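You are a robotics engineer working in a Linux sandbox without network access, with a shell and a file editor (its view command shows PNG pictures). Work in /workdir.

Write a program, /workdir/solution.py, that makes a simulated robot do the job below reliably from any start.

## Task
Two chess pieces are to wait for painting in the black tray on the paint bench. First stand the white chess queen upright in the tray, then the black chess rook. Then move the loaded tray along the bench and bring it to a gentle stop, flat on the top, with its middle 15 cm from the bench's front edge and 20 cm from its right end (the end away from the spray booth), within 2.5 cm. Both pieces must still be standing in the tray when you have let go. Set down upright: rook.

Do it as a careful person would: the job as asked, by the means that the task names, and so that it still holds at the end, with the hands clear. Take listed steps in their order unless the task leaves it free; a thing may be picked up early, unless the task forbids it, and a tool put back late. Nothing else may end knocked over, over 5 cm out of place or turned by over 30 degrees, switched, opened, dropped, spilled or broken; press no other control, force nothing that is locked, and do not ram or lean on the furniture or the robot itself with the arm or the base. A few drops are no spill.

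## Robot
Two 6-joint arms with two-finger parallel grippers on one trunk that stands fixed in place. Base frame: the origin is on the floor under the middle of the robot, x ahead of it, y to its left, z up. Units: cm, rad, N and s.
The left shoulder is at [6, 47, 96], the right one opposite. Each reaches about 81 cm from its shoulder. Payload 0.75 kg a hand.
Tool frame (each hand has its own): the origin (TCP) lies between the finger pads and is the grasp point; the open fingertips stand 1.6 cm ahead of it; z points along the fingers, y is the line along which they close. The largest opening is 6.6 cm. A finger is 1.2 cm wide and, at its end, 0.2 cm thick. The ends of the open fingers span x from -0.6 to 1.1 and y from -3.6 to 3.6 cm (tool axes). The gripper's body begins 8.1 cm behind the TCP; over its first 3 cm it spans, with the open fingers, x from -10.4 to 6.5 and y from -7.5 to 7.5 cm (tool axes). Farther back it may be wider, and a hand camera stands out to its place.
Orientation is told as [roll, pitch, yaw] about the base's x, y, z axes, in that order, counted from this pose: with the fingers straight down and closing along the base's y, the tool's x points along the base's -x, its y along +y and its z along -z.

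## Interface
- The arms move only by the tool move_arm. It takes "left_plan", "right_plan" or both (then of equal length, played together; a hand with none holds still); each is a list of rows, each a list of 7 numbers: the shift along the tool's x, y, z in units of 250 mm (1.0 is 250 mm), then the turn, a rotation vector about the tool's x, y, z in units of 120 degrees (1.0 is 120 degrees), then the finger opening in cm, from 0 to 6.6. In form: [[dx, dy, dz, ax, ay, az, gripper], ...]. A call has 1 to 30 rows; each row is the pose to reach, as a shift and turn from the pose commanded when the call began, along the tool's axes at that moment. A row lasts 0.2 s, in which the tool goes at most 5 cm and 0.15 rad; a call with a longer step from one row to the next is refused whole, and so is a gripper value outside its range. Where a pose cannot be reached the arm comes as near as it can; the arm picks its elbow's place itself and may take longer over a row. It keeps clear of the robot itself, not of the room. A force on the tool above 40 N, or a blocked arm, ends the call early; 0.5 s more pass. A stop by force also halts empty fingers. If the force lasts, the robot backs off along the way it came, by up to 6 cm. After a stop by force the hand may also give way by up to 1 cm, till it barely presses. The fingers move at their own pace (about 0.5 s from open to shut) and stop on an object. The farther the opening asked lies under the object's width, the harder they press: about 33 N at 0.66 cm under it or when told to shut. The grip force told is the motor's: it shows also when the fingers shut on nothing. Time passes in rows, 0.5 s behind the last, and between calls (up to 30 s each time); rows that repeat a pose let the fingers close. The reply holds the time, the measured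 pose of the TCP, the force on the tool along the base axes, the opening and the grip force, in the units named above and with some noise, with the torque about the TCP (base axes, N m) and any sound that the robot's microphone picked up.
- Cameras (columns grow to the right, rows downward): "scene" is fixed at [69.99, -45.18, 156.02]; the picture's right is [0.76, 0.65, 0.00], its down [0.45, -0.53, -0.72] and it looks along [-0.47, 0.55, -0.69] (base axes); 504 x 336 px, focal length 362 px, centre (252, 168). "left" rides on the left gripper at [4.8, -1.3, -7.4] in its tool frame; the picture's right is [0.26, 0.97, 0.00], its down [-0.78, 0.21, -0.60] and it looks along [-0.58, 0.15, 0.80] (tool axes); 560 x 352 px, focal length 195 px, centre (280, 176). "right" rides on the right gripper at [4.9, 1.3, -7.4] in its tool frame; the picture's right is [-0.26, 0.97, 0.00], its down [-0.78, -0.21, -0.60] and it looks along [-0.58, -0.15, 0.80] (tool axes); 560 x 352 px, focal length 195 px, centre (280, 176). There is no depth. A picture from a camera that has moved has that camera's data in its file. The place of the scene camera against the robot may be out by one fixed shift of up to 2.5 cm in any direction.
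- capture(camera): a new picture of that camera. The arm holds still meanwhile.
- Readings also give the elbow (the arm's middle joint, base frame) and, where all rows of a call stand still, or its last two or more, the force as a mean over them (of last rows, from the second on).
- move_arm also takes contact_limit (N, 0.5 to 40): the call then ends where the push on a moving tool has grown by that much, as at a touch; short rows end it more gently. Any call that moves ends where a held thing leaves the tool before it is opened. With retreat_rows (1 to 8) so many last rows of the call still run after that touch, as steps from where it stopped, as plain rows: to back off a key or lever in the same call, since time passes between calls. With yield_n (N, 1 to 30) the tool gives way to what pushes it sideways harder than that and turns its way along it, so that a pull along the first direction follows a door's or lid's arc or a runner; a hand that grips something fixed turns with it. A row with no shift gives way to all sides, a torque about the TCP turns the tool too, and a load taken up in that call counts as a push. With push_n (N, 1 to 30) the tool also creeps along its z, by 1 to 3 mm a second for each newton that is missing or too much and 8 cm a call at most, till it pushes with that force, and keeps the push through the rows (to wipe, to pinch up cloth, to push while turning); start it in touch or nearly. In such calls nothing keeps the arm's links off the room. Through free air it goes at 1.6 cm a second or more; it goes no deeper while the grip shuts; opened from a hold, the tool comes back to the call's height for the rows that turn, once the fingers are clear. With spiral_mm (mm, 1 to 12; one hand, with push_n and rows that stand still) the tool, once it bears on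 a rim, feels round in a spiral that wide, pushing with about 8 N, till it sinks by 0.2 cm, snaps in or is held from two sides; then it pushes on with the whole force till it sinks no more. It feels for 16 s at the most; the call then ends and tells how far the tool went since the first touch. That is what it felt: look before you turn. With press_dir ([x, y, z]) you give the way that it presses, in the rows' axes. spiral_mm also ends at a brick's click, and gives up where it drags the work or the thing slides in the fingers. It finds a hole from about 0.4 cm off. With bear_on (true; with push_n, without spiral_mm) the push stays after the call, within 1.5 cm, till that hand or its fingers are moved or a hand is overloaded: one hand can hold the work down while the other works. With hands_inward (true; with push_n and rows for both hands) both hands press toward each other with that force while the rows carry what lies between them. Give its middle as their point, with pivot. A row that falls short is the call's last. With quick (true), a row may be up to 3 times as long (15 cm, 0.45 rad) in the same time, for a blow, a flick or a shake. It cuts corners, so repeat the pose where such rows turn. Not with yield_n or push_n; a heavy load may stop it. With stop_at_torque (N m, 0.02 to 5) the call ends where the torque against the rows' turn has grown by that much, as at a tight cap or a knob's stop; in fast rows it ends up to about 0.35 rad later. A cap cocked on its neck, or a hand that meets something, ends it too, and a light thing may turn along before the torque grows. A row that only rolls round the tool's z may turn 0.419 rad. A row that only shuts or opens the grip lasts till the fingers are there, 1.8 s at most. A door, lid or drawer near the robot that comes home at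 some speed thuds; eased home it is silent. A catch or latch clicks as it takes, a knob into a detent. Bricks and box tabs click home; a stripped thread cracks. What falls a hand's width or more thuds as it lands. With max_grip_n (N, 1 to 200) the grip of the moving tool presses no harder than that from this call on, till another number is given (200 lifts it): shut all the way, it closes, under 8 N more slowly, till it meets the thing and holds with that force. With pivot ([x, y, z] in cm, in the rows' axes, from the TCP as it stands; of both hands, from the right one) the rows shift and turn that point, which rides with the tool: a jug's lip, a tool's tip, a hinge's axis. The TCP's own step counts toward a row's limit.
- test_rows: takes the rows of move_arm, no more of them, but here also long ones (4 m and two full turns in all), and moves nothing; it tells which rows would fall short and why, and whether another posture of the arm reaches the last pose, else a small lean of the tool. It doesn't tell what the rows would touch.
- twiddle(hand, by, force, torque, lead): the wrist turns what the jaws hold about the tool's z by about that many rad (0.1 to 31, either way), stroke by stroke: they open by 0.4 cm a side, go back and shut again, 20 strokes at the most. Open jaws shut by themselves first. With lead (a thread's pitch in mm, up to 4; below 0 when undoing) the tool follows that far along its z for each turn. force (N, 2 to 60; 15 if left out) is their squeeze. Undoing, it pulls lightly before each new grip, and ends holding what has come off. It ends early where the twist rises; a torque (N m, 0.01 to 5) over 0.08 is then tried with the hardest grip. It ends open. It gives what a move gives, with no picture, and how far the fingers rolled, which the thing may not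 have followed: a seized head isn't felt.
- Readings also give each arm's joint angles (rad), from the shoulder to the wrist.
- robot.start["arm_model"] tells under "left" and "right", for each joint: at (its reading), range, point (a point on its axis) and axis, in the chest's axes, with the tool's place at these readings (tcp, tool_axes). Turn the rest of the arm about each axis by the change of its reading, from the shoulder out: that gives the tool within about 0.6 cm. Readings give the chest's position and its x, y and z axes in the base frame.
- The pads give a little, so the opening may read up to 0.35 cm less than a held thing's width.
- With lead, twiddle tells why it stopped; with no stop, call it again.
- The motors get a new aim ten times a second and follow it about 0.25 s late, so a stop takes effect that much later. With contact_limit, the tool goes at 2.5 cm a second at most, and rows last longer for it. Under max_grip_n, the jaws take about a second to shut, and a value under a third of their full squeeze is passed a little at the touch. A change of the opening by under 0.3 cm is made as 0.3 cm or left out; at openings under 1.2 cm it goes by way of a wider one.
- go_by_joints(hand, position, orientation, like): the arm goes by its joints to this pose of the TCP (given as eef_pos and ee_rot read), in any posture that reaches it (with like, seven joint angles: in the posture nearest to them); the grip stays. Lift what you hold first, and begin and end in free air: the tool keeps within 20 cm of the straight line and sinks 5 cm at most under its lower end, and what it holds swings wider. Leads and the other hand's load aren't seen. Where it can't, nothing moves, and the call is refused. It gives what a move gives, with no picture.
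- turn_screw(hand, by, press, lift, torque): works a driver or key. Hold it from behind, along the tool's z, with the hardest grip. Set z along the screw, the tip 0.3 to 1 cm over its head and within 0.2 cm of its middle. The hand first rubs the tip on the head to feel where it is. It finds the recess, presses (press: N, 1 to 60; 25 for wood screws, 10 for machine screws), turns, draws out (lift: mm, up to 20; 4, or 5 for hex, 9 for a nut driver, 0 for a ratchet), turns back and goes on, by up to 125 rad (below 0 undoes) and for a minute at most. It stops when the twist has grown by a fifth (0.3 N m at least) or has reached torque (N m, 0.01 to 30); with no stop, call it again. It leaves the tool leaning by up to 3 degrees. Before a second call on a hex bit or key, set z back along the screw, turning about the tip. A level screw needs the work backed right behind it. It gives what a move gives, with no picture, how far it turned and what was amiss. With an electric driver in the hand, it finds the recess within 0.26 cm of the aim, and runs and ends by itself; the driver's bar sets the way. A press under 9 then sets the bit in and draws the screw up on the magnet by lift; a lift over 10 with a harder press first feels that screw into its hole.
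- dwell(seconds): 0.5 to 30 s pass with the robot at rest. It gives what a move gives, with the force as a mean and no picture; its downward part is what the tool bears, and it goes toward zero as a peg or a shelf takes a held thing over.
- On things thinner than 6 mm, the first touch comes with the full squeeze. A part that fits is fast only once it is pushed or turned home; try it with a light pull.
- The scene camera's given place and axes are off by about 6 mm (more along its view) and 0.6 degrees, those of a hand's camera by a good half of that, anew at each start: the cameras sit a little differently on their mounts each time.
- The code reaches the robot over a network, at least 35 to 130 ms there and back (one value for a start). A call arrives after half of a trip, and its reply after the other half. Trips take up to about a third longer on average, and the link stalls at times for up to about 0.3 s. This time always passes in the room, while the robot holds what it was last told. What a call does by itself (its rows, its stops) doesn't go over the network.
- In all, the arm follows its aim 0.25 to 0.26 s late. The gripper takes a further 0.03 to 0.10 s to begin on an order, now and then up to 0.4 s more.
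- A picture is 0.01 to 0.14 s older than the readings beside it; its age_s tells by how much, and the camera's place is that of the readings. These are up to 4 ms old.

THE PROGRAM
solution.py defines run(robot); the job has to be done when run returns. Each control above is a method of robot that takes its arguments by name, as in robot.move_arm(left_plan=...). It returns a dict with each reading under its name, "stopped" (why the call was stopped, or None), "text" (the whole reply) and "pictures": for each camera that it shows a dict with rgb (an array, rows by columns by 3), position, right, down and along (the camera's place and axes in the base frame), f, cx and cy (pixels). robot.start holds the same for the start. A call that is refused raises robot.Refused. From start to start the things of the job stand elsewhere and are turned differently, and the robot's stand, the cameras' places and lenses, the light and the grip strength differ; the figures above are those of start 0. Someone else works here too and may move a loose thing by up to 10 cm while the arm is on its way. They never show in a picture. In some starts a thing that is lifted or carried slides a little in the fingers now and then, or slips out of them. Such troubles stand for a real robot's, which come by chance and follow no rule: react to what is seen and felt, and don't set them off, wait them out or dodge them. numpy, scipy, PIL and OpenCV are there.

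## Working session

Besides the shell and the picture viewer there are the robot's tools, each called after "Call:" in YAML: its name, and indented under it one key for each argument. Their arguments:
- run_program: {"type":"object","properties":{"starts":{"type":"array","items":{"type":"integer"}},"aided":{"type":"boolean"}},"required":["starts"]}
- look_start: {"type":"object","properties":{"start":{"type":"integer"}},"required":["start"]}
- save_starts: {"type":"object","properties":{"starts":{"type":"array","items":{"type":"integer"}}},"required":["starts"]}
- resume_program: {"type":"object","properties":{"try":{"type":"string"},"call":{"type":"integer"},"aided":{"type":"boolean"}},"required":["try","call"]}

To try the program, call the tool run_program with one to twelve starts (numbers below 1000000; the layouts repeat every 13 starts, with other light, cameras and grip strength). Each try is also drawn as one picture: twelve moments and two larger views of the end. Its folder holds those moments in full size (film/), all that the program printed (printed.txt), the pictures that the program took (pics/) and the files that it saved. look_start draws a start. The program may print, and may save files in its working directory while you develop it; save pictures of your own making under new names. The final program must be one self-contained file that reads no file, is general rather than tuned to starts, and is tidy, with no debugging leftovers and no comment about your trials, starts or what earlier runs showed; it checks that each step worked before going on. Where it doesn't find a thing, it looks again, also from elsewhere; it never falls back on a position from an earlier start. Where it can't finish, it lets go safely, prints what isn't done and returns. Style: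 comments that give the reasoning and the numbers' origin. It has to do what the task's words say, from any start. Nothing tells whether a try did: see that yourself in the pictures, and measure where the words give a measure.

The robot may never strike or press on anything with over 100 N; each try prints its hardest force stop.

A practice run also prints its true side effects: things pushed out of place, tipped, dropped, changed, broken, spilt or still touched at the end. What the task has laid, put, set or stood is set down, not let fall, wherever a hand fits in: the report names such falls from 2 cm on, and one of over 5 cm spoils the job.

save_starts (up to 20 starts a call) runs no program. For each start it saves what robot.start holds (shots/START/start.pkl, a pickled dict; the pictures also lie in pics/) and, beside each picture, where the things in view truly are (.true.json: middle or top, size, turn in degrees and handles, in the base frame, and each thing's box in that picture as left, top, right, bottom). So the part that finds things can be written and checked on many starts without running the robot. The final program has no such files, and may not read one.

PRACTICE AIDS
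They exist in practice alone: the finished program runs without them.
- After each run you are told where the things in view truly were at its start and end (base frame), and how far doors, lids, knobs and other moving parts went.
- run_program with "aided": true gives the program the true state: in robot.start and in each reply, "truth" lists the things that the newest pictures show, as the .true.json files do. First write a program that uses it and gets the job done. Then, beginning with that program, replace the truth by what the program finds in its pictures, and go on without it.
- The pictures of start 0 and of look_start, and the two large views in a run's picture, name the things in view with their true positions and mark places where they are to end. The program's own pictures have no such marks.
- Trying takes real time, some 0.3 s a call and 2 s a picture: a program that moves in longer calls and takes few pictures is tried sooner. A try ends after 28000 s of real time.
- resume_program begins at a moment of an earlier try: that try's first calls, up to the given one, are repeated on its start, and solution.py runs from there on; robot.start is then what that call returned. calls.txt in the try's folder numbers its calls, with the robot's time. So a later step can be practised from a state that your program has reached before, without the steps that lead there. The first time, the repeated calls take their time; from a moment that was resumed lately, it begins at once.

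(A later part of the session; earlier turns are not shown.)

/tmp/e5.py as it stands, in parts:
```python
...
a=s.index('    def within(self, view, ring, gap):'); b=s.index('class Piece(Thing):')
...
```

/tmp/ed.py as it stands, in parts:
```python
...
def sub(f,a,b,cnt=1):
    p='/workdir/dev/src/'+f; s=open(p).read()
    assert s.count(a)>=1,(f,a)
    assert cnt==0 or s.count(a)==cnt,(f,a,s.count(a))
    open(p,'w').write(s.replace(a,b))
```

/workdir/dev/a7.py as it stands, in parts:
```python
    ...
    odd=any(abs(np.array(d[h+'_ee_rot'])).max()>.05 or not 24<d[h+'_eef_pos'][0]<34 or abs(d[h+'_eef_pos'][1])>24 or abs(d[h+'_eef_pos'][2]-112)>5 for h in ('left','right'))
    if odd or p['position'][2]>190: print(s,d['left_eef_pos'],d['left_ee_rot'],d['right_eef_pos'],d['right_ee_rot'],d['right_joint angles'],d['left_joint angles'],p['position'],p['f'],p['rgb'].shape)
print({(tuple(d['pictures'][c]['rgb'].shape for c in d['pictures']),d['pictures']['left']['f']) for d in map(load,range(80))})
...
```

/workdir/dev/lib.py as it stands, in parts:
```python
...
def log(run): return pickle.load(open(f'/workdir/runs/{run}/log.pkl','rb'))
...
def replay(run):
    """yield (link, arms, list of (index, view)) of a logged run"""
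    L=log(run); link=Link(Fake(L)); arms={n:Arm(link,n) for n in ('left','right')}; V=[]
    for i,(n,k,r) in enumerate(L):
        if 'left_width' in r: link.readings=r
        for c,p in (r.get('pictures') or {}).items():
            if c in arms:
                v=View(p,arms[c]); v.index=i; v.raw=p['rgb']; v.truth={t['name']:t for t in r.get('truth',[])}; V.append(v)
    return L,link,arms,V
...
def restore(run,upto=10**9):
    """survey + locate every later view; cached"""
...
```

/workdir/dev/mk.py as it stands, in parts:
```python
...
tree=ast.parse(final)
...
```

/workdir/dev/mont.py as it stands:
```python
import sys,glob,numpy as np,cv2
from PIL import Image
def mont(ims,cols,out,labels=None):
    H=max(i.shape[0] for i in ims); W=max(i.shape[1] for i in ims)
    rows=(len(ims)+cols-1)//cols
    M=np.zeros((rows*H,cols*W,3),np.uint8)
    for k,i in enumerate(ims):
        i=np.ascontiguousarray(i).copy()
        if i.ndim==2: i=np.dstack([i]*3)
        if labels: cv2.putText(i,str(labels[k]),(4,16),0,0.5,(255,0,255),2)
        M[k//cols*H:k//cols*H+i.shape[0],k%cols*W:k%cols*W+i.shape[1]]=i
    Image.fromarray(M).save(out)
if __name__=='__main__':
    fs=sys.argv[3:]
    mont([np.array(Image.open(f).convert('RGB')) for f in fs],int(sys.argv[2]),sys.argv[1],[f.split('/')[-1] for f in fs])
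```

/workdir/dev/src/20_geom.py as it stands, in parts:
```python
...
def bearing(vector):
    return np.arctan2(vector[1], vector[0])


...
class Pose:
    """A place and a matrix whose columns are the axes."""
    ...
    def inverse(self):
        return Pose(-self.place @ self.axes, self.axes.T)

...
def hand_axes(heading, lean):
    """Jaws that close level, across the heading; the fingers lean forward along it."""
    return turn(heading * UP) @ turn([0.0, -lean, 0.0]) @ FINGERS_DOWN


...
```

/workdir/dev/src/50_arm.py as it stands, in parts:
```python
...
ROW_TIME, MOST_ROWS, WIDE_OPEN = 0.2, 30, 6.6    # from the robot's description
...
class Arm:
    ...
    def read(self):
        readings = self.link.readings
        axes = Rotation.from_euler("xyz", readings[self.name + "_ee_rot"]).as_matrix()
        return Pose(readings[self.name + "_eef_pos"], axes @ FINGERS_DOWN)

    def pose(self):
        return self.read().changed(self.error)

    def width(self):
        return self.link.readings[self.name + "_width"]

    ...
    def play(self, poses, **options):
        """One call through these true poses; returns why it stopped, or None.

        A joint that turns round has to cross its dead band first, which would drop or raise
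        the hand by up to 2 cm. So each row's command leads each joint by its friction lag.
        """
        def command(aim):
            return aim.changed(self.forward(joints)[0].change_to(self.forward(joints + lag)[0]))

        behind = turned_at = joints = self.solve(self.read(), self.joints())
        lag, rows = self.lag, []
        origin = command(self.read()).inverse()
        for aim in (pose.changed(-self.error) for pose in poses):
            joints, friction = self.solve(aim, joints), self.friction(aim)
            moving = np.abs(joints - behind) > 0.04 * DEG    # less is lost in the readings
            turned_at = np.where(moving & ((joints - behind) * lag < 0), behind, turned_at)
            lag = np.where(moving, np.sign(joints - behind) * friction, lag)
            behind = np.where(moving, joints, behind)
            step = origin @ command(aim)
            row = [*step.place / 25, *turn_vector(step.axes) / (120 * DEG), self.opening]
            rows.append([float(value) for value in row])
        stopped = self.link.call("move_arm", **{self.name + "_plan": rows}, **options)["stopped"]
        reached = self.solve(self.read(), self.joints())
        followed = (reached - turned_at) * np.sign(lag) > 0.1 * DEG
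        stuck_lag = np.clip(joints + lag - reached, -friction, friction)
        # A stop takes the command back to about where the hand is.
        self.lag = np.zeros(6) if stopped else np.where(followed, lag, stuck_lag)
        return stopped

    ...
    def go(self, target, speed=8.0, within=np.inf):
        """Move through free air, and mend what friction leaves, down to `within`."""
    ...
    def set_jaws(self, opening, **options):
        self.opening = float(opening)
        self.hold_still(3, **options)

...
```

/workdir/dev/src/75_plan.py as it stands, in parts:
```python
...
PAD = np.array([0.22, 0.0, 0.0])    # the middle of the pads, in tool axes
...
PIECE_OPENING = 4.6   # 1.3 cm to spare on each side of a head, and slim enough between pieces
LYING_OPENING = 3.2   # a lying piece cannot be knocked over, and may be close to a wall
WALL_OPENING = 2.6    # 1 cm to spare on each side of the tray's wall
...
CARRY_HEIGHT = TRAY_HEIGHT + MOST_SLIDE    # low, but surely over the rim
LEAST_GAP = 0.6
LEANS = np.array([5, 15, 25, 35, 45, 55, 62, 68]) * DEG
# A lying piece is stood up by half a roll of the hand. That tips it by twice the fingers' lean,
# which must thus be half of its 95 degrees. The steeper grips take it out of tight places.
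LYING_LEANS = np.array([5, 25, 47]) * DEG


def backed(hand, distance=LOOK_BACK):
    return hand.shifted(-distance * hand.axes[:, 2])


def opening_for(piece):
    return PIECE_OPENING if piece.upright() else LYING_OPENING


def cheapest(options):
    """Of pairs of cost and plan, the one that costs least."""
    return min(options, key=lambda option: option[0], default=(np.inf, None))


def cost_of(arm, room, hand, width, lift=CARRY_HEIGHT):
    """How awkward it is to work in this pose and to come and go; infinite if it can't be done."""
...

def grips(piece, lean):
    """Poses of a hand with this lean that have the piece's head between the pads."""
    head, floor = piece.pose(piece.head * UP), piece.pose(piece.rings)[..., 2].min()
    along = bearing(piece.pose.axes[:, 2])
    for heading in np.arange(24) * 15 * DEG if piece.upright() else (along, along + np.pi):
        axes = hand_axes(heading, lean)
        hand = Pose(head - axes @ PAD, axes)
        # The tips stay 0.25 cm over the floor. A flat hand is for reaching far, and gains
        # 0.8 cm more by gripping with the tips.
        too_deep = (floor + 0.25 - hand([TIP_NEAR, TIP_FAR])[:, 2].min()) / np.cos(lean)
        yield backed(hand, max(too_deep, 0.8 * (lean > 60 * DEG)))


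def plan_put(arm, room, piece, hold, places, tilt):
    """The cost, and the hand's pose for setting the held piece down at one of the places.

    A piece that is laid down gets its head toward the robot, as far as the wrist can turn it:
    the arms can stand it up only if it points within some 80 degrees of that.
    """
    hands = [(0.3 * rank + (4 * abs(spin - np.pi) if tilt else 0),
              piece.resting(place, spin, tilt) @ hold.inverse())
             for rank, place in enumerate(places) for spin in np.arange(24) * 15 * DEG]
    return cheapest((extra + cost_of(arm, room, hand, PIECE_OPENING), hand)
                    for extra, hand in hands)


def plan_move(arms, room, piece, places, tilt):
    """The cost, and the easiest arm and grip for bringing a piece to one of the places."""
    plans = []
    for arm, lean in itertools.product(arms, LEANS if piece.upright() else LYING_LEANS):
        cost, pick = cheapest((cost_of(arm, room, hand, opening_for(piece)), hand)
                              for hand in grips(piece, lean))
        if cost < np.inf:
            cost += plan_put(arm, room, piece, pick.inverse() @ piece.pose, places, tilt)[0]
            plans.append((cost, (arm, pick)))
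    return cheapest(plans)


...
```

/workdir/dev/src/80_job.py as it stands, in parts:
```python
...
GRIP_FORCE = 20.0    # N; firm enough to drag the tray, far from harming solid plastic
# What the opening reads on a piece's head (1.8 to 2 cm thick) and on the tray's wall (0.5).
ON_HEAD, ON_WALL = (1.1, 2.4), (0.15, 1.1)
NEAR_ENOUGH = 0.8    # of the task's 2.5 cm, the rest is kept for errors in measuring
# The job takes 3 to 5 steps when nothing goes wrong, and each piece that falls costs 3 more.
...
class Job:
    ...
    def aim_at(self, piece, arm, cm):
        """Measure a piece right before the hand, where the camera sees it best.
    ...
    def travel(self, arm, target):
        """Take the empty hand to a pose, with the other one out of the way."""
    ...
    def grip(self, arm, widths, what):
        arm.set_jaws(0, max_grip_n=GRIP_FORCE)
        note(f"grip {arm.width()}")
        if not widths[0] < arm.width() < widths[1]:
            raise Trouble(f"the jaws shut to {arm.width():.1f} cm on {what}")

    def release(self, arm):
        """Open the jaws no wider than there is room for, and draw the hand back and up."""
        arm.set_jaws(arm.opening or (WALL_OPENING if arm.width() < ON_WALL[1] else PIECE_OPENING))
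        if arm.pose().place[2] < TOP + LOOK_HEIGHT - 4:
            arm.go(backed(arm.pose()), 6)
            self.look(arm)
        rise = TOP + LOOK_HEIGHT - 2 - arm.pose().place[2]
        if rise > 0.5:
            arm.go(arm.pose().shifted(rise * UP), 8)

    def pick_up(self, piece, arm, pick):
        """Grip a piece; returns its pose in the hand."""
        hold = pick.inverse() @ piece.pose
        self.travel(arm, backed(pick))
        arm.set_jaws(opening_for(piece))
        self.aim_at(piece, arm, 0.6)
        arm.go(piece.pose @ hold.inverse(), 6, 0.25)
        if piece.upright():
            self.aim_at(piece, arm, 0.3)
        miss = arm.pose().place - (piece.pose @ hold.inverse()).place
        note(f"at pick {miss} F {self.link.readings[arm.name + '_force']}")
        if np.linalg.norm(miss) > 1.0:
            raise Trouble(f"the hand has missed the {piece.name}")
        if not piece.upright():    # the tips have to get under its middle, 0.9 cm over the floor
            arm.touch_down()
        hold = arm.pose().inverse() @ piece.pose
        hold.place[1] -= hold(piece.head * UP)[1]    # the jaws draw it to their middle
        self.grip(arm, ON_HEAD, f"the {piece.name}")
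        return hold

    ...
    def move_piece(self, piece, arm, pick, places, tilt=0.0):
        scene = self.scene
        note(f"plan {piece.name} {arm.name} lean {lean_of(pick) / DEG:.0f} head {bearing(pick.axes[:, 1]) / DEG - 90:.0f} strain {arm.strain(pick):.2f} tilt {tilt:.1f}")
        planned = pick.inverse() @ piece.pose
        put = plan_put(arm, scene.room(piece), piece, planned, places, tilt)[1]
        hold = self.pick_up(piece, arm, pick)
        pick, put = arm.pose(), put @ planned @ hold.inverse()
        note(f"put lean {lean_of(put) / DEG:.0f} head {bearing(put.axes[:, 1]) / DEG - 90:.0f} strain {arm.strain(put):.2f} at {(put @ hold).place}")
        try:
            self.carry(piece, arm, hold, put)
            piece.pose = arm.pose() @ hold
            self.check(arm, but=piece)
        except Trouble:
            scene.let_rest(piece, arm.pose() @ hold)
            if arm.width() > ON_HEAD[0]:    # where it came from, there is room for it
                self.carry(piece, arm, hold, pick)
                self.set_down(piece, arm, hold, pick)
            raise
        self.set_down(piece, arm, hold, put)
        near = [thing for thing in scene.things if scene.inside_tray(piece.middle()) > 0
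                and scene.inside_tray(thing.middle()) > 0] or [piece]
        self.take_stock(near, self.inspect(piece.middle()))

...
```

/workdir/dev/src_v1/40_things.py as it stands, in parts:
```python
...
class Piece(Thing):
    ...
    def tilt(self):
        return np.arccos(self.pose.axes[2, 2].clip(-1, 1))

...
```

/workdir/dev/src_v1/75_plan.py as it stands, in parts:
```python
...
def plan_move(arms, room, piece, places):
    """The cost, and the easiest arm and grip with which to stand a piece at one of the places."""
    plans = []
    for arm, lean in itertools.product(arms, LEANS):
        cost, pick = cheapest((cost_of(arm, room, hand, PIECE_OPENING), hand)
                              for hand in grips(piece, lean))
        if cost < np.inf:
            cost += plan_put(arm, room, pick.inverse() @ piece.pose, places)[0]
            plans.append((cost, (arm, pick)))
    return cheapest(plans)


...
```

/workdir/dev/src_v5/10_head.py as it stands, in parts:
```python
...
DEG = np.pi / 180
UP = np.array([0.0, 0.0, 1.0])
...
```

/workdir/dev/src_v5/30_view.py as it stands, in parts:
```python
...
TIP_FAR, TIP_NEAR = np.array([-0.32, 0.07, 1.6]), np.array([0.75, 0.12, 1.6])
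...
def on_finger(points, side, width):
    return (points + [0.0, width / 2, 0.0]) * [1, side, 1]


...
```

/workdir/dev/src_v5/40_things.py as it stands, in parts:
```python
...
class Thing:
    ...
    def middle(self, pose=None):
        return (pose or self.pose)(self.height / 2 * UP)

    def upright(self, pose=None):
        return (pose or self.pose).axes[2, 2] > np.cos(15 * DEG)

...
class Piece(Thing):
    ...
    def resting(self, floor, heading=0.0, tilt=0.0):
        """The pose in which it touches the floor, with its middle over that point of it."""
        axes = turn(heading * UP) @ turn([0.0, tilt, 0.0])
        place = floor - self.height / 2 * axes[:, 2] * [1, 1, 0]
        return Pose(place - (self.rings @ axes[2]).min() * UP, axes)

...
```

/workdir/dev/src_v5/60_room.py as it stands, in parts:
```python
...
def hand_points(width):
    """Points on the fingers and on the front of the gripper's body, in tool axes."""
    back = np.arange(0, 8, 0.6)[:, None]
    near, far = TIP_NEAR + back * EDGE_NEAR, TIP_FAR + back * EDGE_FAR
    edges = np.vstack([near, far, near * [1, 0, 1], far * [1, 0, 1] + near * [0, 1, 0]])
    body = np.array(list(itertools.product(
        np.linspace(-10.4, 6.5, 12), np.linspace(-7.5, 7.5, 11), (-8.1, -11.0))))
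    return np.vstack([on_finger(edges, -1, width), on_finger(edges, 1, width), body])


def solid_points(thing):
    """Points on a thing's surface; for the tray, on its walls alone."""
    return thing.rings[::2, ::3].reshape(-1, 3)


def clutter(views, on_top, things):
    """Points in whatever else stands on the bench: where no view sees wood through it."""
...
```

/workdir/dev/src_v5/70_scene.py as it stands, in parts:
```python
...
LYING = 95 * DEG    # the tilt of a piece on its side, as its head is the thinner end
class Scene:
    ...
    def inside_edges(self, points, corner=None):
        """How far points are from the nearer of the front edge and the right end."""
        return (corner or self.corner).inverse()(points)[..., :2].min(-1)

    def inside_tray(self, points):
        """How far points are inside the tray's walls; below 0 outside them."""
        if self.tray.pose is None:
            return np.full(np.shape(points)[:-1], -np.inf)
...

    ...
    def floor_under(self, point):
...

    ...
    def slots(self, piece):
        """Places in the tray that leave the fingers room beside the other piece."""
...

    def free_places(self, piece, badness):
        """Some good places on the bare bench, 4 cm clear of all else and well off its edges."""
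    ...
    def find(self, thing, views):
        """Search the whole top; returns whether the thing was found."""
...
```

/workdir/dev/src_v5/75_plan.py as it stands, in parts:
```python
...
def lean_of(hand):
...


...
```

```bash
cd /workdir/runs; for s in 150 152 157; do echo == $s; grep -v "go miss\|hypothesis\|glance\| look " 030_start$s/notes.txt | cut -c1-150 | awk '/FAULT/{f=1} f' | head -32; done
```

```text
== 150
[32] FAULT drop after 21 rows, tilt 40
[35] trouble Trouble('the left arm was stopped: the held thing left the tool')
[37] trouble Trouble('the left arm has fallen short')
[38] trouble Trouble('the left arm has fallen short')
[56] follow tray [-0.06 -0.04] 0.69 shown 2.35
[56] find queen [38.57 34.03 91.58] axis [-0.93  0.36 -0.09] 0.90 shown 2.29
[56] follow rook [0.02 0.03] 0.74 shown 3.91
[56] way 0.0 cost inf
[56] way 20.0 cost inf
[56] trouble Trouble('no hand can get at the queen')
[74] follow tray [-0.05 -0.04] 0.72 shown 2.50
[74] find queen [38.58 34.02 91.58] axis [-0.93  0.36 -0.09] 0.91 shown 2.32
[74] follow rook [-0.02 -0.01] 0.74 shown 3.92
[74] way 0.0 cost inf
[74] way 20.0 cost inf
[74] trouble Trouble('no hand can get at the queen')
[92] follow tray [0.03 0.04] 0.72 shown 2.52
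[92] find queen [38.59 34.03 91.58] axis [-0.92  0.37 -0.09] 0.90 shown 2.29
[92] follow rook [-0.01 -0.01] 0.74 shown 4.04
[92] way 0.0 cost inf
[92] way 20.0 cost inf
[92] trouble Trouble('no hand can get at the queen')
[110] follow tray [ 0.03 -0.  ] 0.72 shown 2.52
[110] find queen [38.47 34.03 91.58] axis [-0.92  0.38 -0.09] 0.90 shown 2.22
[110] follow rook [0.   0.01] 0.74 shown 3.94
[110] way 0.0 cost inf
[110] way 20.0 cost inf
[110] trouble Trouble('no hand can get at the queen')
[128] follow tray [-0.1   0.04] 0.72 shown 2.53
[128] find queen [38.49 34.03 91.58] axis [-0.92  0.39 -0.09] 0.89 shown 2.32
[128] follow rook [-0.02 -0.01] 0.74 shown 3.84
[128] way 0.0 cost inf
== 152
[56] FAULT drop after 15 rows, tilt 25
[59] trouble Trouble('the left arm was stopped: the held thing left the tool')
[80] follow tray [ 0.16 -0.  ] 0.65 shown 3.11
[80] follow queen [ 0.01 -0.01] 0.71 shown 3.00
[80] find rook [51.72  7.84 91.12] axis [ 0.53  0.85 -0.09] 0.71 shown 6.19
[80] way 0.0 cost inf
[80] way 20.0 cost inf
[80] trouble Trouble('no hand can get at the rook')
[98] follow tray [0.01 0.05] 0.66 shown 3.01
[98] follow queen [-0.02  0.01] 0.70 shown 3.00
[98] find rook [51.67  7.88 91.12] axis [ 0.57  0.81 -0.09] 0.72 shown 6.00
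[98] way 0.0 cost inf
[98] way 20.0 cost inf
[98] trouble Trouble('no hand can get at the rook')
[116] follow tray [-0.02 -0.03] 0.66 shown 3.09
[116] follow queen [ 0.02 -0.02] 0.69 shown 3.00
[116] find rook [51.67  7.87 91.12] axis [ 0.57  0.82 -0.09] 0.72 shown 6.00
[116] way 0.0 cost inf
[116] way 20.0 cost inf
[116] trouble Trouble('no hand can get at the rook')
[134] follow tray [-0.04  0.02] 0.67 shown 3.05
[134] follow queen [ 0.   -0.01] 0.70 shown 3.00
[134] find rook [51.67  7.86 91.12] axis [ 0.57  0.82 -0.09] 0.72 shown 6.00
[134] way 0.0 cost inf
[134] way 20.0 cost inf
[134] trouble Trouble('no hand can get at the rook')
[152] follow tray [ 0.05 -0.02] 0.67 shown 3.08
[152] follow queen [-0.    0.01] 0.70 shown 3.00
[152] find rook [51.67  7.88 91.12] axis [ 0.58  0.81 -0.09] 0.72 shown 6.00
[152] way 0.0 cost inf
[152] way 20.0 cost inf
[152] trouble Trouble('no hand can get at the rook')
== 157
[32] FAULT drop after 5 rows, tilt 25
[35] trouble Trouble('the left arm was stopped: the held thing left the tool')
[55] follow tray [ 0.01 -0.03] 0.80 shown 4.64
[55] find queen [56.33  1.2  91.18] axis [ 0.71 -0.7  -0.09] 0.83 shown 8.00
[55] follow rook [ 0. -0.] 0.68 shown 5.79
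[55] way 0.0 cost inf
[55] way 20.0 cost inf
[55] trouble Trouble('no hand can get at the queen')
[73] follow tray [-0.    0.03] 0.81 shown 4.90
[73] find queen [56.32  1.22 91.18] axis [ 0.71 -0.7  -0.09] 0.83 shown 8.00
[73] follow rook [0. 0.] 0.69 shown 5.81
[73] way 0.0 cost inf
[73] way 20.0 cost inf
[73] trouble Trouble('no hand can get at the queen')
[91] follow tray [ 0.   -0.01] 0.81 shown 4.87
[91] find queen [56.33  1.21 91.18] axis [ 0.71 -0.7  -0.09] 0.84 shown 8.00
[91] follow rook [0.02 0.02] 0.69 shown 5.79
[91] way 0.0 cost inf
[91] way 20.0 cost inf
[91] trouble Trouble('no hand can get at the queen')
[109] follow tray [ 0.01 -0.01] 0.80 shown 4.94
[109] find queen [56.34  1.21 91.18] axis [ 0.71 -0.7  -0.09] 0.83 shown 8.00
[109] follow rook [-0.01  0.  ] 0.69 shown 5.81
[109] way 0.0 cost inf
[109] way 20.0 cost inf
[109] trouble Trouble('no hand can get at the queen')
[127] follow tray [-0.03  0.02] 0.82 shown 4.91
[127] find queen [56.33  1.21 91.18] axis [ 0.71 -0.7  -0.09] 0.83 shown 8.00
[127] follow rook [-0.02 -0.02] 0.69 shown 5.68
[127] way 0.0 cost inf
[127] way 20.0 cost inf
[127] trouble Trouble('no hand can get at the queen')
```

```bash
cd /workdir/runs; grep -v "hypothesis" 030_start157/notes.txt | cut -c1-150 | tail -75
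```

```text
[267] look right agree 196 True d [ 0.16 -0.43 -0.04] [0.08 0.12 0.11]
[268] go miss 0.21 0.6
[269] look right agree 186 True d [-0.24  0.59  0.1 ] [-0.18  0.04 -0.14]
[270] go miss 0.19 0.5
[271] look right agree 239 True d [-0.04  0.41  0.25] [-0.05  0.   -0.08]
[271] follow tray [ 0.   -0.01] 0.81 shown 4.85
[271] find queen [56.32  1.21 91.18] axis [ 0.71 -0.7  -0.09] 0.83 shown 8.00
[271] follow rook [0.04 0.01] 0.69 shown 5.60
[271] way 0.0 cost inf
[271] way 20.0 cost inf
[271] trouble Trouble('no hand can get at the queen')
[272] go miss 0.26 1.1
[273] go miss 0.32 0.5
[274] look left agree 198 True d [ 0.04 -0.33  0.14] [-0.1   0.1  -0.12]
[275] go miss 0.47 0.6
[276] look left agree 238 True d [ 0.23 -0.02  0.02] [-0.01  0.07  0.09]
[277] go miss 0.11 0.6
[278] look left agree 198 True d [-0.23  0.06 -0.01] [-0.02 -0.2   0.01]
[279] go miss 0.11 0.5
[280] look left agree 163 True d [-0.03  0.28 -0.14] [0.09 0.04 0.06]
[281] go miss 0.37 1.0
[282] go miss 0.27 0.3
[283] look right agree 141 True d [ 0.14 -0.55 -0.29] [ 0.14 -0.17  0.11]
[284] go miss 0.23 0.8
[285] look right agree 191 True d [ 0.1  -0.49 -0.05] [0.12 0.12 0.08]
[286] go miss 0.17 0.7
[287] look right agree 185 True d [-0.24  0.62  0.06] [-0.22  0.06 -0.12]
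[288] go miss 0.19 0.4
[289] look right agree 229 True d [0.03 0.41 0.32] [-0.06 -0.04 -0.07]
[289] follow tray [ 0.05 -0.04] 0.79 shown 4.97
[289] find queen [56.33  1.21 91.18] axis [ 0.71 -0.7  -0.09] 0.83 shown 8.00
[289] follow rook [-0.01  0.02] 0.69 shown 5.77
[289] way 0.0 cost inf
[289] way 20.0 cost 8.05
[289] plan queen left lean 47 head -45 strain 0.44 tilt 1.7
[290] go miss 0.22 1.2
[291] go miss 0.99 1.1
[293] look left agree 74 True d [-0.45  0.27 -0.14] [ 0.06 -0.03 -0.21]
[293] glance rook [-0.13 -0.08] 0.81 shown 0.51
[293] follow queen [-0.22  0.19] 0.97 shown 1.00
[294] go miss 0.15 0.7
[294] at pick [-0.02  0.12 -0.08] F [-15.5, 15.7, -0.1]
[295] touch [ 0.26 -0.19 -0.17] F [-5.42, 6.21, 6.34] w 3.2
[296] touch [0. 0. 0.] F [-2.03, 2.85, 7.8] w 3.2
[297] grip 1.68
[297] put lean 47 head -135 strain 0.98 at [40.04  2.04 91.43]
[299] go miss 0.26 0.6
[301] go miss 0.13 0.5
[302] look left agree 35 True d [ 1.35 -0.07 -0.63] [-0.08 -0.04  0.39]
[302] glance rook [-0.21  0.07] 0.71 shown 0.26
[303] go miss 0.52 0.2
[304] touch [ 0.08 -0.15 -1.08] F [3.59, -2.92, 6.25] w 1.6
[305] touch [0.01 0.   0.  ] F [-0.15, 0.91, 7.37] w 1.6
[305] down at [-0.04 -0.13  0.02]
[307] go miss 0.52 0.4
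[308] look left agree 57 True d [-0.11  0.15 -0.04] [ 0.06 -0.06 -0.02]
[309] go miss 0.12 0.1
[310] go miss 0.06 0.2
[312] look left agree 89 True d [-0.4  -0.04  0.58] [-0.05  0.11 -0.13]
[313] go miss 0.22 0.7
[314] look left agree 99 True d [-0.24 -0.37  0.27] [-0.05  0.12 -0.08]
[315] go miss 0.19 0.5
[316] look left agree 118 True d [-0.11 -0.52  0.24] [ 0.03 -0.03 -0.09]
[316] find queen [37.89 -0.24 91.18] axis [-0.71 -0.7  -0.09] 0.84 shown 3.00
[316] way 0.0 cost 1.51
[316] plan queen right lean 47 head 45 strain 0.16 tilt 0.0
[317] go miss 0.37 1.4
[318] go miss 0.73 1.0
[320] look right agree 70 True d [ 0.01 -2.21 -0.1 ] [0.35 0.58 0.09]
[320] trouble Trouble('the tray is not where it was')
[322] go miss 0.21 0.2
[323] look right agree 128 True d [-0.09  0.12 -0.35] [ 0.06 -0.08  0.07]
[324] go miss 0.07 1.0
[325] go miss 0.24 0.3
[326] go miss 0.13 0.2
```

View /workdir/runs/030_start157/film.png

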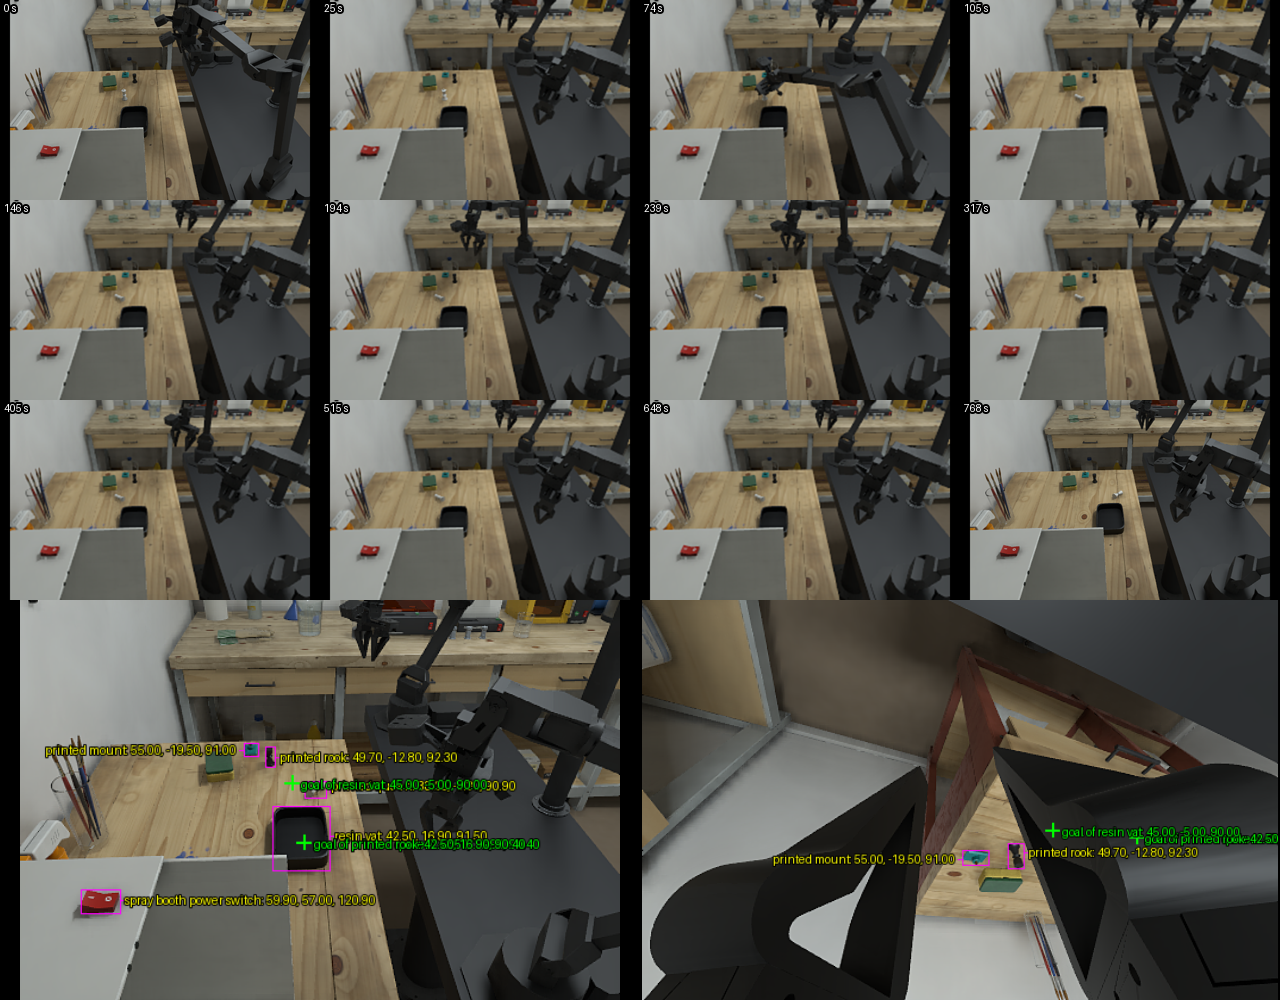

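```bash
cd /workdir/dev; cat > g2.py <<'EOF'
exec(open('lib.py').read())
L=log('030_start157'); ims=[]
for i in (293,302,308,312,314,316,320,323):
    p=list(L[i][2]['pictures'].values())[0]; im=p['rgb'].copy(); cv2.putText(im,str(i),(5,20),0,.7,(255,0,0),2); ims.append(cv2.resize(im,None,fx=.7,fy=.7))
o=np.vstack([np.hstack(ims[:3]),np.hstack(ims[3:6]),np.hstack(ims[6:]+[ims[0]*0])])
cv2.imwrite('m1.png',o[...,::-1])
for i in range(290,321):
    n,k,r=L[i]
    if n=='move_arm': print(i,[a for a in k if 'plan' in a],r['t'],r['left_eef_pos'],r['left_force'],r['stopped'],r.get('sound') or '')
EOF
python g2.py
```

```text
290 ['right_plan'] 692.2 [21.59, 36.02, 110.06] [2.7, -0.6, -1.5] None 
291 ['left_plan'] 697.2 [53.69, 3.67, 95.78] [-13.5, 11.5, -0.3] None 
292 ['left_plan'] 699.3 [53.79, 3.6, 95.92] [-9.8, 9.7, 1.5] None 
294 ['left_plan'] 701.6 [56.86, 0.6, 92.08] [-15.5, 15.7, -0.1] None 
295 ['left_plan'] 703.9 [57.12, 0.41, 91.91] [-3.9, 3.5, 7.6] None 
296 ['left_plan'] 706.3 [57.12, 0.41, 91.91] [-3.0, 4.5, 6.9] None 
297 ['left_plan'] 708.2 [56.86, 0.08, 91.89] [2.9, -2.7, 7.9] None 
298 ['left_plan'] 710.5 [56.9, 0.16, 95.84] [1.5, -1.5, -7.6] None 
299 ['left_plan'] 711.4 [57.05, 0.26, 96.51] [3.2, -2.2, -7.7] None 
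300 ['left_plan'] 715.2 [47.11, -0.43, 96.99] [-17.5, 12.6, -1.6] None 
301 ['left_plan'] 719.0 [37.24, -1.19, 96.48] [-19.9, 18.9, -3.1] None 
303 ['left_plan'] 720.9 [37.06, -1.11, 92.62] [6.3, -5.0, 3.7] None 
304 ['left_plan'] 723.3 [37.14, -1.26, 91.54] [4.5, -2.9, 8.0] None 
305 ['left_plan'] 725.6 [37.15, -1.26, 91.54] [-3.0, 3.9, 7.1] None 
306 ['left_plan'] 727.4 [37.15, -1.27, 91.57] [9.0, -7.3, 2.0] None 
307 ['left_plan'] 729.3 [40.95, 2.5, 95.75] [-19.8, 14.1, -3.8] None 
309 ['left_plan'] 731.0 [40.93, 2.58, 99.99] [-23.6, 15.9, -6.2] None 
310 ['left_plan'] 734.1 [39.51, 5.09, 101.92] [18.2, -14.8, 4.0] None 
311 ['left_plan'] 735.5 [39.5, 5.09, 101.94] [17.7, -16.3, 4.5] None 
313 ['left_plan'] 740.1 [36.14, 2.22, 102.25] [-11.1, 17.2, -7.9] None 
315 ['left_plan'] 744.9 [32.4, -0.1, 101.99] [-6.9, 19.9, -6.5] None 
317 ['left_plan'] 753.5 [21.81, 35.79, 110.4] [6.6, -6.4, 5.9] None 
318 ['right_plan'] 757.4 [21.77, 35.85, 110.31] [4.5, -5.3, 4.0] None 
319 ['right_plan'] 758.8 [21.76, 35.86, 110.3] [4.7, -5.5, 3.3] None 
```

View /workdir/dev/m1.png

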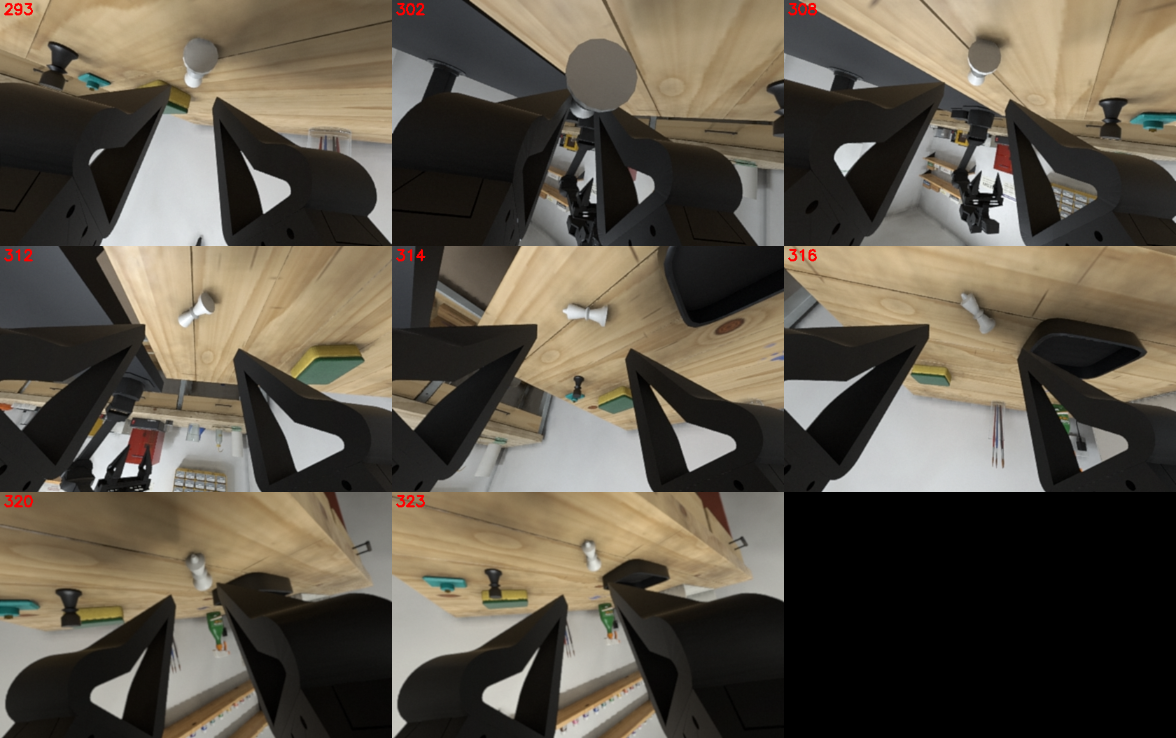

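```bash
cd /workdir/dev; cat > /tmp/e.py <<'EOF'
exec(open('/tmp/ed.py').read())
sub('75_plan.py','''LEANS = np.array([5, 15, 25, 35, 45, 55, 62, 68]) * DEG
# A lying piece is stood up by half a roll of the hand. That tips it by twice the fingers' lean,
# which must thus be half of its 95 degrees. The steeper grips take it out of tight places.
LYING_LEANS = np.array([5, 25, 47]) * DEG
''','''# Half a roll of the hand tips what it holds by twice the lean: at 45, it stands a lying piece up.
LEANS = np.array([5, 15, 25, 35, 45, 55, 62, 68]) * DEG
''')
sub('75_plan.py','''def opening_for(piece):
    return PIECE_OPENING if piece.upright() else LYING_OPENING
''','''def opening_for(piece, hand):
    if piece.upright():
        return PIECE_OPENING
    askew = abs(piece.pose.axes[:, 2] @ hand.axes[:, 1])
    return min(LYING_OPENING + askew * piece.height, WIDE_OPEN)
''')
sub('75_plan.py','''def grips(piece, lean):
    """Poses of a hand with this lean that have the piece's head between the pads."""
    head, floor = piece.pose(piece.head * UP), piece.pose(piece.rings)[..., 2].min()
    along = bearing(piece.pose.axes[:, 2])
    for heading in np.arange(24) * 15 * DEG if piece.upright() else (along, along + np.pi):
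        axes = hand_axes(heading, lean)
        hand = Pose(head - axes @ PAD, axes)
        # The tips stay 0.25 cm over the floor. A flat hand is for reaching far, and gains
        # 0.8 cm more by gripping with the tips.
        too_deep = (floor + 0.25 - hand([TIP_NEAR, TIP_FAR])[:, 2].min()) / np.cos(lean)
        yield backed(hand, max(too_deep, 0.8 * (lean > 60 * DEG)))
''','''def grips(piece, lean, tilt):
    """Extra costs and poses of a hand with this lean, for bringing a piece to that tilt.

    To stand, it has to be held squarely by its head. If it is only to lie elsewhere, any grip on
    its middle will do; but a skewed one twists it round in the jaws, and so costs most.
    """
    head, floor = piece.pose(piece.head * UP), piece.pose(piece.rings)[..., 2].min()
    along = 0.0 if piece.upright() else bearing(piece.pose.axes[:, 2])
    spots = [(0.0, head, skew) for skew in (HEADINGS if piece.upright() else (0.0, np.pi))]
    if tilt:
        spots += [(1 + 4 * np.sin(2 * skew) ** 2, piece.middle(), skew) for skew in HEADINGS]
    for extra, spot, skew in spots:
        axes = hand_axes(along + skew, lean)
        hand = Pose(spot - axes @ PAD, axes)
        # The tips stay 0.25 cm over the floor. A flat hand is for reaching far, and gains
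        # 0.8 cm more by gripping with the tips.
        too_deep = (floor + 0.25 - hand([TIP_NEAR, TIP_FAR])[:, 2].min()) / np.cos(lean)
        yield extra, backed(hand, max(too_deep, 0.8 * (lean > 60 * DEG)))
''')
sub('75_plan.py','''LEAST_GAP = 0.6
''','''LEAST_GAP = 0.6
HEADINGS = np.arange(24) * 15 * DEG
''')
sub('75_plan.py','for spin in np.arange(24) * 15 * DEG]','for spin in HEADINGS]')
sub('75_plan.py','''    for arm, lean in itertools.product(arms, LEANS if piece.upright() else LYING_LEANS):
        cost, pick = cheapest((cost_of(arm, room, hand, opening_for(piece)), hand)
                              for hand in grips(piece, lean))
''','''    for arm, lean in itertools.product(arms, LEANS):
        cost, pick = cheapest((extra + cost_of(arm, room, hand, opening_for(piece, hand)), hand)
                              for extra, hand in grips(piece, lean, tilt))
''')
sub('60_room.py','''    """Points on the fingers and on the front of the gripper's body, in tool axes."""''','''    """Points on and between the fingers and on the front of the gripper's body, in tool axes."""''')
sub('60_room.py','''    return np.vstack([on_finger(edges, -1, width), on_finger(edges, 1, width), body])''','''    between = np.linspace(*(on_finger(TIP_FAR, side, width) for side in (-1, 1)), 9)
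    return np.vstack([on_finger(edges, -1, width), on_finger(edges, 1, width), between, body])''')
sub('80_job.py','''# What the opening reads on a piece's head (1.8 to 2 cm thick) and on the tray's wall (0.5).
ON_HEAD, ON_WALL = (1.1, 2.4), (0.15, 1.1)
''','''# What the opening reads on a piece's head (1.8 to 2 cm thick), on a lying piece (up to 5.8 from
# end to end) and on the tray's wall (0.5).
ON_HEAD, ON_LYING, ON_WALL = (1.1, 2.4), (1.1, 6.1), (0.15, 1.1)
''')
sub('80_job.py','''        arm.set_jaws(arm.opening or (WALL_OPENING if arm.width() < ON_WALL[1] else PIECE_OPENING))
''','''        arm.set_jaws(arm.opening or next((opening for opening in (WALL_OPENING, PIECE_OPENING)
                                          if opening > arm.width() + 1.5), WIDE_OPEN))
''')
sub('80_job.py','''        hold = pick.inverse() @ piece.pose
        self.travel(arm, backed(pick))
        arm.set_jaws(opening_for(piece))
        self.aim_at(piece, arm, 0.6)
        arm.go(piece.pose @ hold.inverse(), 6, 0.25)
''','''        planned = pick.inverse() @ piece.pose
        self.travel(arm, backed(pick))
        arm.set_jaws(opening_for(piece, pick))
        self.aim_at(piece, arm, 0.6)
        arm.go(piece.pose @ planned.inverse(), 6, 0.25)
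''')
sub('80_job.py','''        miss = arm.pose().place - (piece.pose @ hold.inverse()).place
''','''        miss = arm.pose().place - (piece.pose @ planned.inverse()).place
''')
sub('80_job.py','''        hold.place[1] -= hold(piece.head * UP)[1]    # the jaws draw it to their middle
        self.grip(arm, ON_HEAD, f"the {piece.name}")
''','''        hold.place[1] = planned.place[1]    # the jaws draw it to their middle
        self.grip(arm, ON_HEAD if piece.upright() else ON_LYING, f"the {piece.name}")
''')
EOF
python /tmp/e.py; python mk.py dev fault
cat > g3.py <<'EOF'
exec(open('lib.py').read())
note=lambda t:None
rng=np.random.default_rng(1)
mode=sys.argv[1]
for run in sys.argv[2:]:
    L,sc,V,S=restore(run,25); arms=[S[0].arm,S[4].arm]
    for th in sc.things: sc.find(th,S)
    sc.clutter=clutter(S,sc.map.on_top,sc.things)
    q0,r0=sc.queen.pose,sc.rook.pose; out=[]
    for k in range(16):
        sc.queen.pose,sc.rook.pose=q0,r0
        p=sc.queen if k%2 else sc.rook
        if p is sc.rook: sc.queen.pose=Pose(sc.slots(sc.queen)[0])
        home=p.pose.place
        for _ in range(200):
            at=home+np.r_[rng.normal(size=2)*3,0] if mode=='bench' else sc.tray.pose(np.r_[rng.uniform(-5,5),rng.uniform(-7.5,7.5),0])
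            p.pose=p.resting(sc.floor_under(at),rng.uniform(0,2*np.pi),LYING)
            pts=p.pose(solid_points(p))
            if sc.room(p).tree.query(pts)[0].min()>0.3 and sc.inside_edges(at)>1 and (mode=='bench' or sc.inside_tray(pts).min()>0): break
        room=sc.room(p); spare=sc.free_places(p,lambda x:max(np.linalg.norm(x-a.shoulder) for a in arms))
        c,plan=plan_move(arms,room,p,spare,0.); tag='S'
        if c==np.inf: c,plan=plan_move(arms,room,p,spare,LYING); tag='L'
        if c==np.inf: out.append(f'FAIL({p.name[0]} {at[0]:.0f},{at[1]:.0f} h{bearing(p.pose.axes[:,2])/DEG:.0f} in{sc.inside_tray(p.pose(solid_points(p))).min():.1f})')
        else: out.append(f'{tag}{lean_of(plan[1])/DEG:.0f}'+(f'/{np.arcsin(min(1,abs(p.pose.axes[:,2]@plan[1].axes[:,1])))/DEG:.0f}' if tag=='L' else ''))
    print(run[-3:],' '.join(out),flush=True)
EOF
time (python g3.py bench 030_start{147,148,149,150,151,152} > /tmp/a.txt & python g3.py bench 030_start{153,154,155,156,157,158} >/tmp/b.txt; wait); cat /tmp/a.txt /tmp/b.txt
```

```text
1754 lines
147 L55/15 S45 S45 S45 L45/85 S45 L45/85 L35/0 S45 L25/0 S55 L35/85 FAIL(r 65,-8 h165 in-19.9) L15/85 L45/85 S45
148 S45 L25/0 L15/0 S45 S45 L15/0 S45 L25/85 L15/0 L15/74 L15/0 L15/0 L15/0 L15/0 S45 L25/0
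149 S45 S45 S45 S45 S45 S45 S45 L35/15 S45 S45 L35/0 L25/15 S45 L35/15 S45 L35/15
150 L5/0 S45 S45 L35/0 S45 S45 L25/0 S45 S45 L35/85 L25/0 S45 S45 S45 L5/0 L45/0
151 L25/0 L15/0 L25/0 S45 S45 L25/0 L25/0 S45 L35/0 L25/15 S45 L25/85 L25/0 S45 L25/0 L25/0
152 S45 S45 S45 L35/0 S45 L15/0 S45 L35/0 S45 S45 S45 S45 S55 L15/0 L25/0 S45
153 L45/0 S45 S45 S45 L25/0 S45 L45/85 L35/0 S45 L35/0 S45 L35/0 L45/74 S45 S45 S45
154 L35/0 S45 S45 S55 S45 S45 L35/0 S45 L25/0 L25/0 S45 S45 S45 S45 S45 L25/0
155 L25/0 S45 S45 L25/0 S45 L35/85 S45 L25/0 S45 L35/0 L5/0 L35/0 L25/0 L25/0 L25/0 L25/0
156 S45 S45 S45 L5/0 S45 S45 L5/0 L5/0 S45 S45 S45 S45 S45 L15/0 L25/0 L5/0
157 S45 L35/0 L25/0 L35/0 S45 L35/0 L25/0 L45/0 S45 L45/0 L25/0 S45 S55 L35/0 L25/0 S45
158 S45 S45 L25/0 S45 S45 S45 S45 L25/0 L25/0 S45 L5/0 L25/0 L25/0 S45 L25/0 S45
real	4m1.045s
user	7m35.361s
sys	0m9.550s
```

```bash
cd /workdir/dev; time (python g3.py tray 030_start{147,148,149,150,151,152} > /tmp/a.txt & python g3.py tray 030_start{153,154,155,156,157,158} >/tmp/b.txt; wait); cat /tmp/a.txt /tmp/b.txt
```

```text
147 FAIL(r 48,17 h109 in0.9) FAIL(q 47,9 h-90 in0.7) FAIL(r 48,8 h-11 in0.2) L35/0 L15/0 FAIL(q 48,17 h76 in0.6) L25/0 S45 L25/0 L25/0 L45/0 L35/0 L25/0 L35/74 FAIL(r 47,11 h83 in0.4) S45
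148 L15/0 L15/0 L15/0 L25/0 L25/0 L5/0 L25/74 L25/0 L5/0 L15/0 L5/0 L25/0 L25/30 L15/0 L15/60 L15/0
149 FAIL(r 33,37 h100 in0.7) L15/0 L25/85 L15/0 L15/0 L15/85 L15/74 L15/0 L15/0 L15/0 L25/0 L35/85 L5/0 L25/0 L5/74 L5/0
150 L15/0 L15/0 L15/0 L15/0 L25/0 S45 L15/60 L25/85 L15/85 L15/85 L35/85 L15/0 L5/0 L5/0 L5/0 L5/0
151 L25/0 L25/60 FAIL(r 54,8 h-171 in0.4) FAIL(q 54,10 h40 in0.6) L25/0 L15/0 L25/74 L35/74 FAIL(r 53,18 h-106 in0.7) L25/0 L25/0 L35/60 L5/0 L15/74 L25/0 L25/0
152 L15/85 L25/30 L5/0 S45 L15/85 L25/0 L25/0 L15/60 L15/85 L15/0 L25/0 L25/0 FAIL(r 37,13 h-146 in0.5) L25/0 L25/0 L15/0
153 L25/0 L5/74 FAIL(r 49,11 h-11 in0.2) L25/0 L15/0 FAIL(q 48,20 h76 in0.5) L15/0 S45 L15/0 L15/0 L45/0 L25/0 L15/0 L25/74 L5/85 S45
154 L25/0 L35/0 FAIL(r 58,18 h-133 in0.3) L25/0 L25/0 FAIL(q 55,18 h90 in0.4) FAIL(r 59,10 h48 in0.7) L35/0 FAIL(r 59,15 h12 in1.2) L15/85 L35/60 L35/74 L25/30 L35/15 L25/60 FAIL(q 55,10 h-63 in0.2)
155 FAIL(r 38,25 h100 in0.6) L15/0 L15/85 L5/0 L15/0 L15/85 L15/74 S45 L5/0 L25/0 S45 L35/0 L5/0 L25/0 L15/74 L5/0
156 L15/0 L25/0 L15/0 L15/0 L25/0 S45 L5/74 L5/0 L25/85 L5/0 L35/85 L15/0 L5/0 L15/0 L5/0 L5/0
157 L5/0 L15/0 FAIL(r 48,13 h-171 in0.5) L5/0 L15/0 L5/0 L15/0 L25/0 FAIL(r 46,23 h-106 in0.7) L15/0 L15/0 L5/0 L5/0 S45 L25/0 L5/0
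158 L15/85 L25/30 L15/15 L25/74 L15/74 L15/0 L25/0 L5/74 L15/85 L15/0 L25/0 L25/0 FAIL(r 37,19 h-146 in0.5) L25/0 L25/0 L15/0
real	1m21.251s
user	2m34.997s
sys	0m1.591s
```

```bash
cd /workdir/dev; sed -e 's/q0,r0=sc.queen.pose,sc.rook.pose; out=\[\]/q0,r0=sc.queen.pose,sc.rook.pose; out=[]; sc.tray.pose=Pose(sc.corner(GOAL+[0,7,0]),sc.tray.pose.axes); r0=Pose(sc.tray.pose([0,30,0]))/' -e 's/p=sc.queen if k%2 else sc.rook/p=sc.rook/' -e "s/(mode=='bench' or sc.inside_tray(pts).min()>0)/(0<sc.inside_tray(pts).min()<0.7)/" g3.py > g4.py; time (python g4.py tray 030_start{147,149,151} > /tmp/a.txt & python g4.py tray 030_start{153,154,157} >/tmp/b.txt; wait); cat /tmp/a.txt /tmp/b.txt
```

```text
147 FAIL(r 47,-6 h-90 in0.7) FAIL(r 47,-8 h-11 in0.2) FAIL(r 52,2 h101 in0.2) FAIL(r 47,-0 h-70 in0.1) FAIL(r 47,1 h76 in0.7) L35/0 L45/0 L35/15 FAIL(r 46,-4 h83 in0.4) L35/15 L35/15 FAIL(r 47,-2 h-159 in0.5) FAIL(r 47,-1 h-70 in0.7) FAIL(r 47,-6 h-63 in0.5) FAIL(r 47,2 h100 in0.6) FAIL(r 49,-8 h-12 in0.5)
149 L15/0 L15/85 L15/74 L35/74 L15/0 S45 L5/74 L5/0 L15/0 FAIL(r 38,1 h-171 in0.5) L15/0 L15/0 L15/0 L5/45 FAIL(r 43,3 h-72 in0.3) L25/74
151 L25/0 FAIL(r 51,-3 h-146 in0.5) FAIL(r 48,-4 h164 in0.1) FAIL(r 52,7 h104 in0.3) L25/15 S45 FAIL(r 48,8 h6 in0.3) FAIL(r 48,7 h124 in0.0) FAIL(r 53,-1 h75 in0.0) L25/0 FAIL(r 51,-3 h-158 in0.3) L25/30 FAIL(r 52,2 h-9 in0.3) L35/0 L35/45 L25/30
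153 FAIL(r 37,-4 h-11 in0.2) L15/0 L15/74 FAIL(r 37,6 h76 in0.6) L15/0 L45/0 FAIL(r 42,2 h54 in0.3) FAIL(r 36,-0 h83 in0.3) L25/0 L35/0 L25/30 FAIL(r 37,-2 h-63 in0.5) FAIL(r 37,6 h100 in0.6) L35/85 L5/0 L35/85
154 L15/74 L35/74 L25/0 S45 L15/74 FAIL(r 46,5 h-153 in0.6) FAIL(r 44,-4 h-171 in0.7) L15/0 FAIL(r 43,-4 h-171 in0.5) L15/0 L15/0 L15/0 FAIL(r 47,-2 h-72 in0.2) L35/45 L25/0 FAIL(r 46,-3 h-146 in0.5)
157 FAIL(r 43,-4 h164 in0.1) FAIL(r 47,7 h104 in0.3) L15/0 S45 FAIL(r 43,8 h6 in0.3) L5/15 FAIL(r 48,-1 h75 in0.0) L35/0 FAIL(r 46,-3 h-158 in0.3) L15/0 FAIL(r 47,4 h75 in0.7) FAIL(r 47,2 h-9 in0.3) L25/0 L35/45 L35/45 L15/15
real	0m37.452s
user	1m10.974s
sys	0m0.848s
```

```bash
cd /workdir/runs; for s in 147 151 153 154; do echo == $s; grep -v "go miss\|hypothesis\|glance\| look \|touch\|grip\|way" 030_start$s/notes.txt | cut -c1-130 | awk '/FAULT/{f=1} f' | grep "FAULT\|plan\|find\|slide\|trouble" | head -8; done; grep -l "left the tool" */printed.txt
```

```text
== 147
[56] FAULT drop after 6 rows, tilt -30
[59] trouble Trouble('the left arm was stopped: the held thing left the tool')
[79] find queen [47.35  7.67 93.3 ] axis [0. 0. 1.] 0.72 shown 6.00
[79] plan rook right lean 45 head 30 strain 0.89 tilt 0.0
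[104] plan rook left lean 35 head -45 strain 0.08 tilt 0.0
== 151
[31] FAULT drop after 5 rows, tilt 0
[34] trouble Trouble('the left arm was stopped: the held thing left the tool')
[54] plan queen left lean 35 head -30 strain 0.31 tilt 0.0
[78] plan rook left lean 25 head -60 strain 0.04 tilt 0.0
== 153
[32] FAULT drop after 5 rows, tilt 40
[35] trouble Trouble('the left arm was stopped: the held thing left the tool')
[54] find queen [48.46 -0.41 92.9 ] axis [0. 0. 1.] 0.88 shown 6.64
[54] plan queen left lean 35 head -45 strain 0.28 tilt 0.0
[78] plan rook left lean 35 head -30 strain 0.37 tilt 0.0
== 154
[32] FAULT drop after 17 rows, tilt 25
[35] trouble Trouble('the left arm was stopped: the held thing left the tool')
[56] find queen [59.99 10.65 93.3 ] axis [0. 0. 1.] 0.81 shown 6.92
[56] plan rook left lean 45 head -60 strain 0.12 tilt 0.0
017_start12023/printed.txt
017_start39/printed.txt
017_start42/printed.txt
017_start44/printed.txt
017_start45/printed.txt
026_start300/printed.txt
026_start307/printed.txt
028_start307/printed.txt
030_start147/printed.txt
030_start148/printed.txt
030_start149/printed.txt
030_start150/printed.txt
030_start151/printed.txt
030_start152/printed.txt
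030_start153/printed.txt
030_start154/printed.txt
030_start155/printed.txt
030_start156/printed.txt
030_start157/printed.txt
030_start158/printed.txt
```

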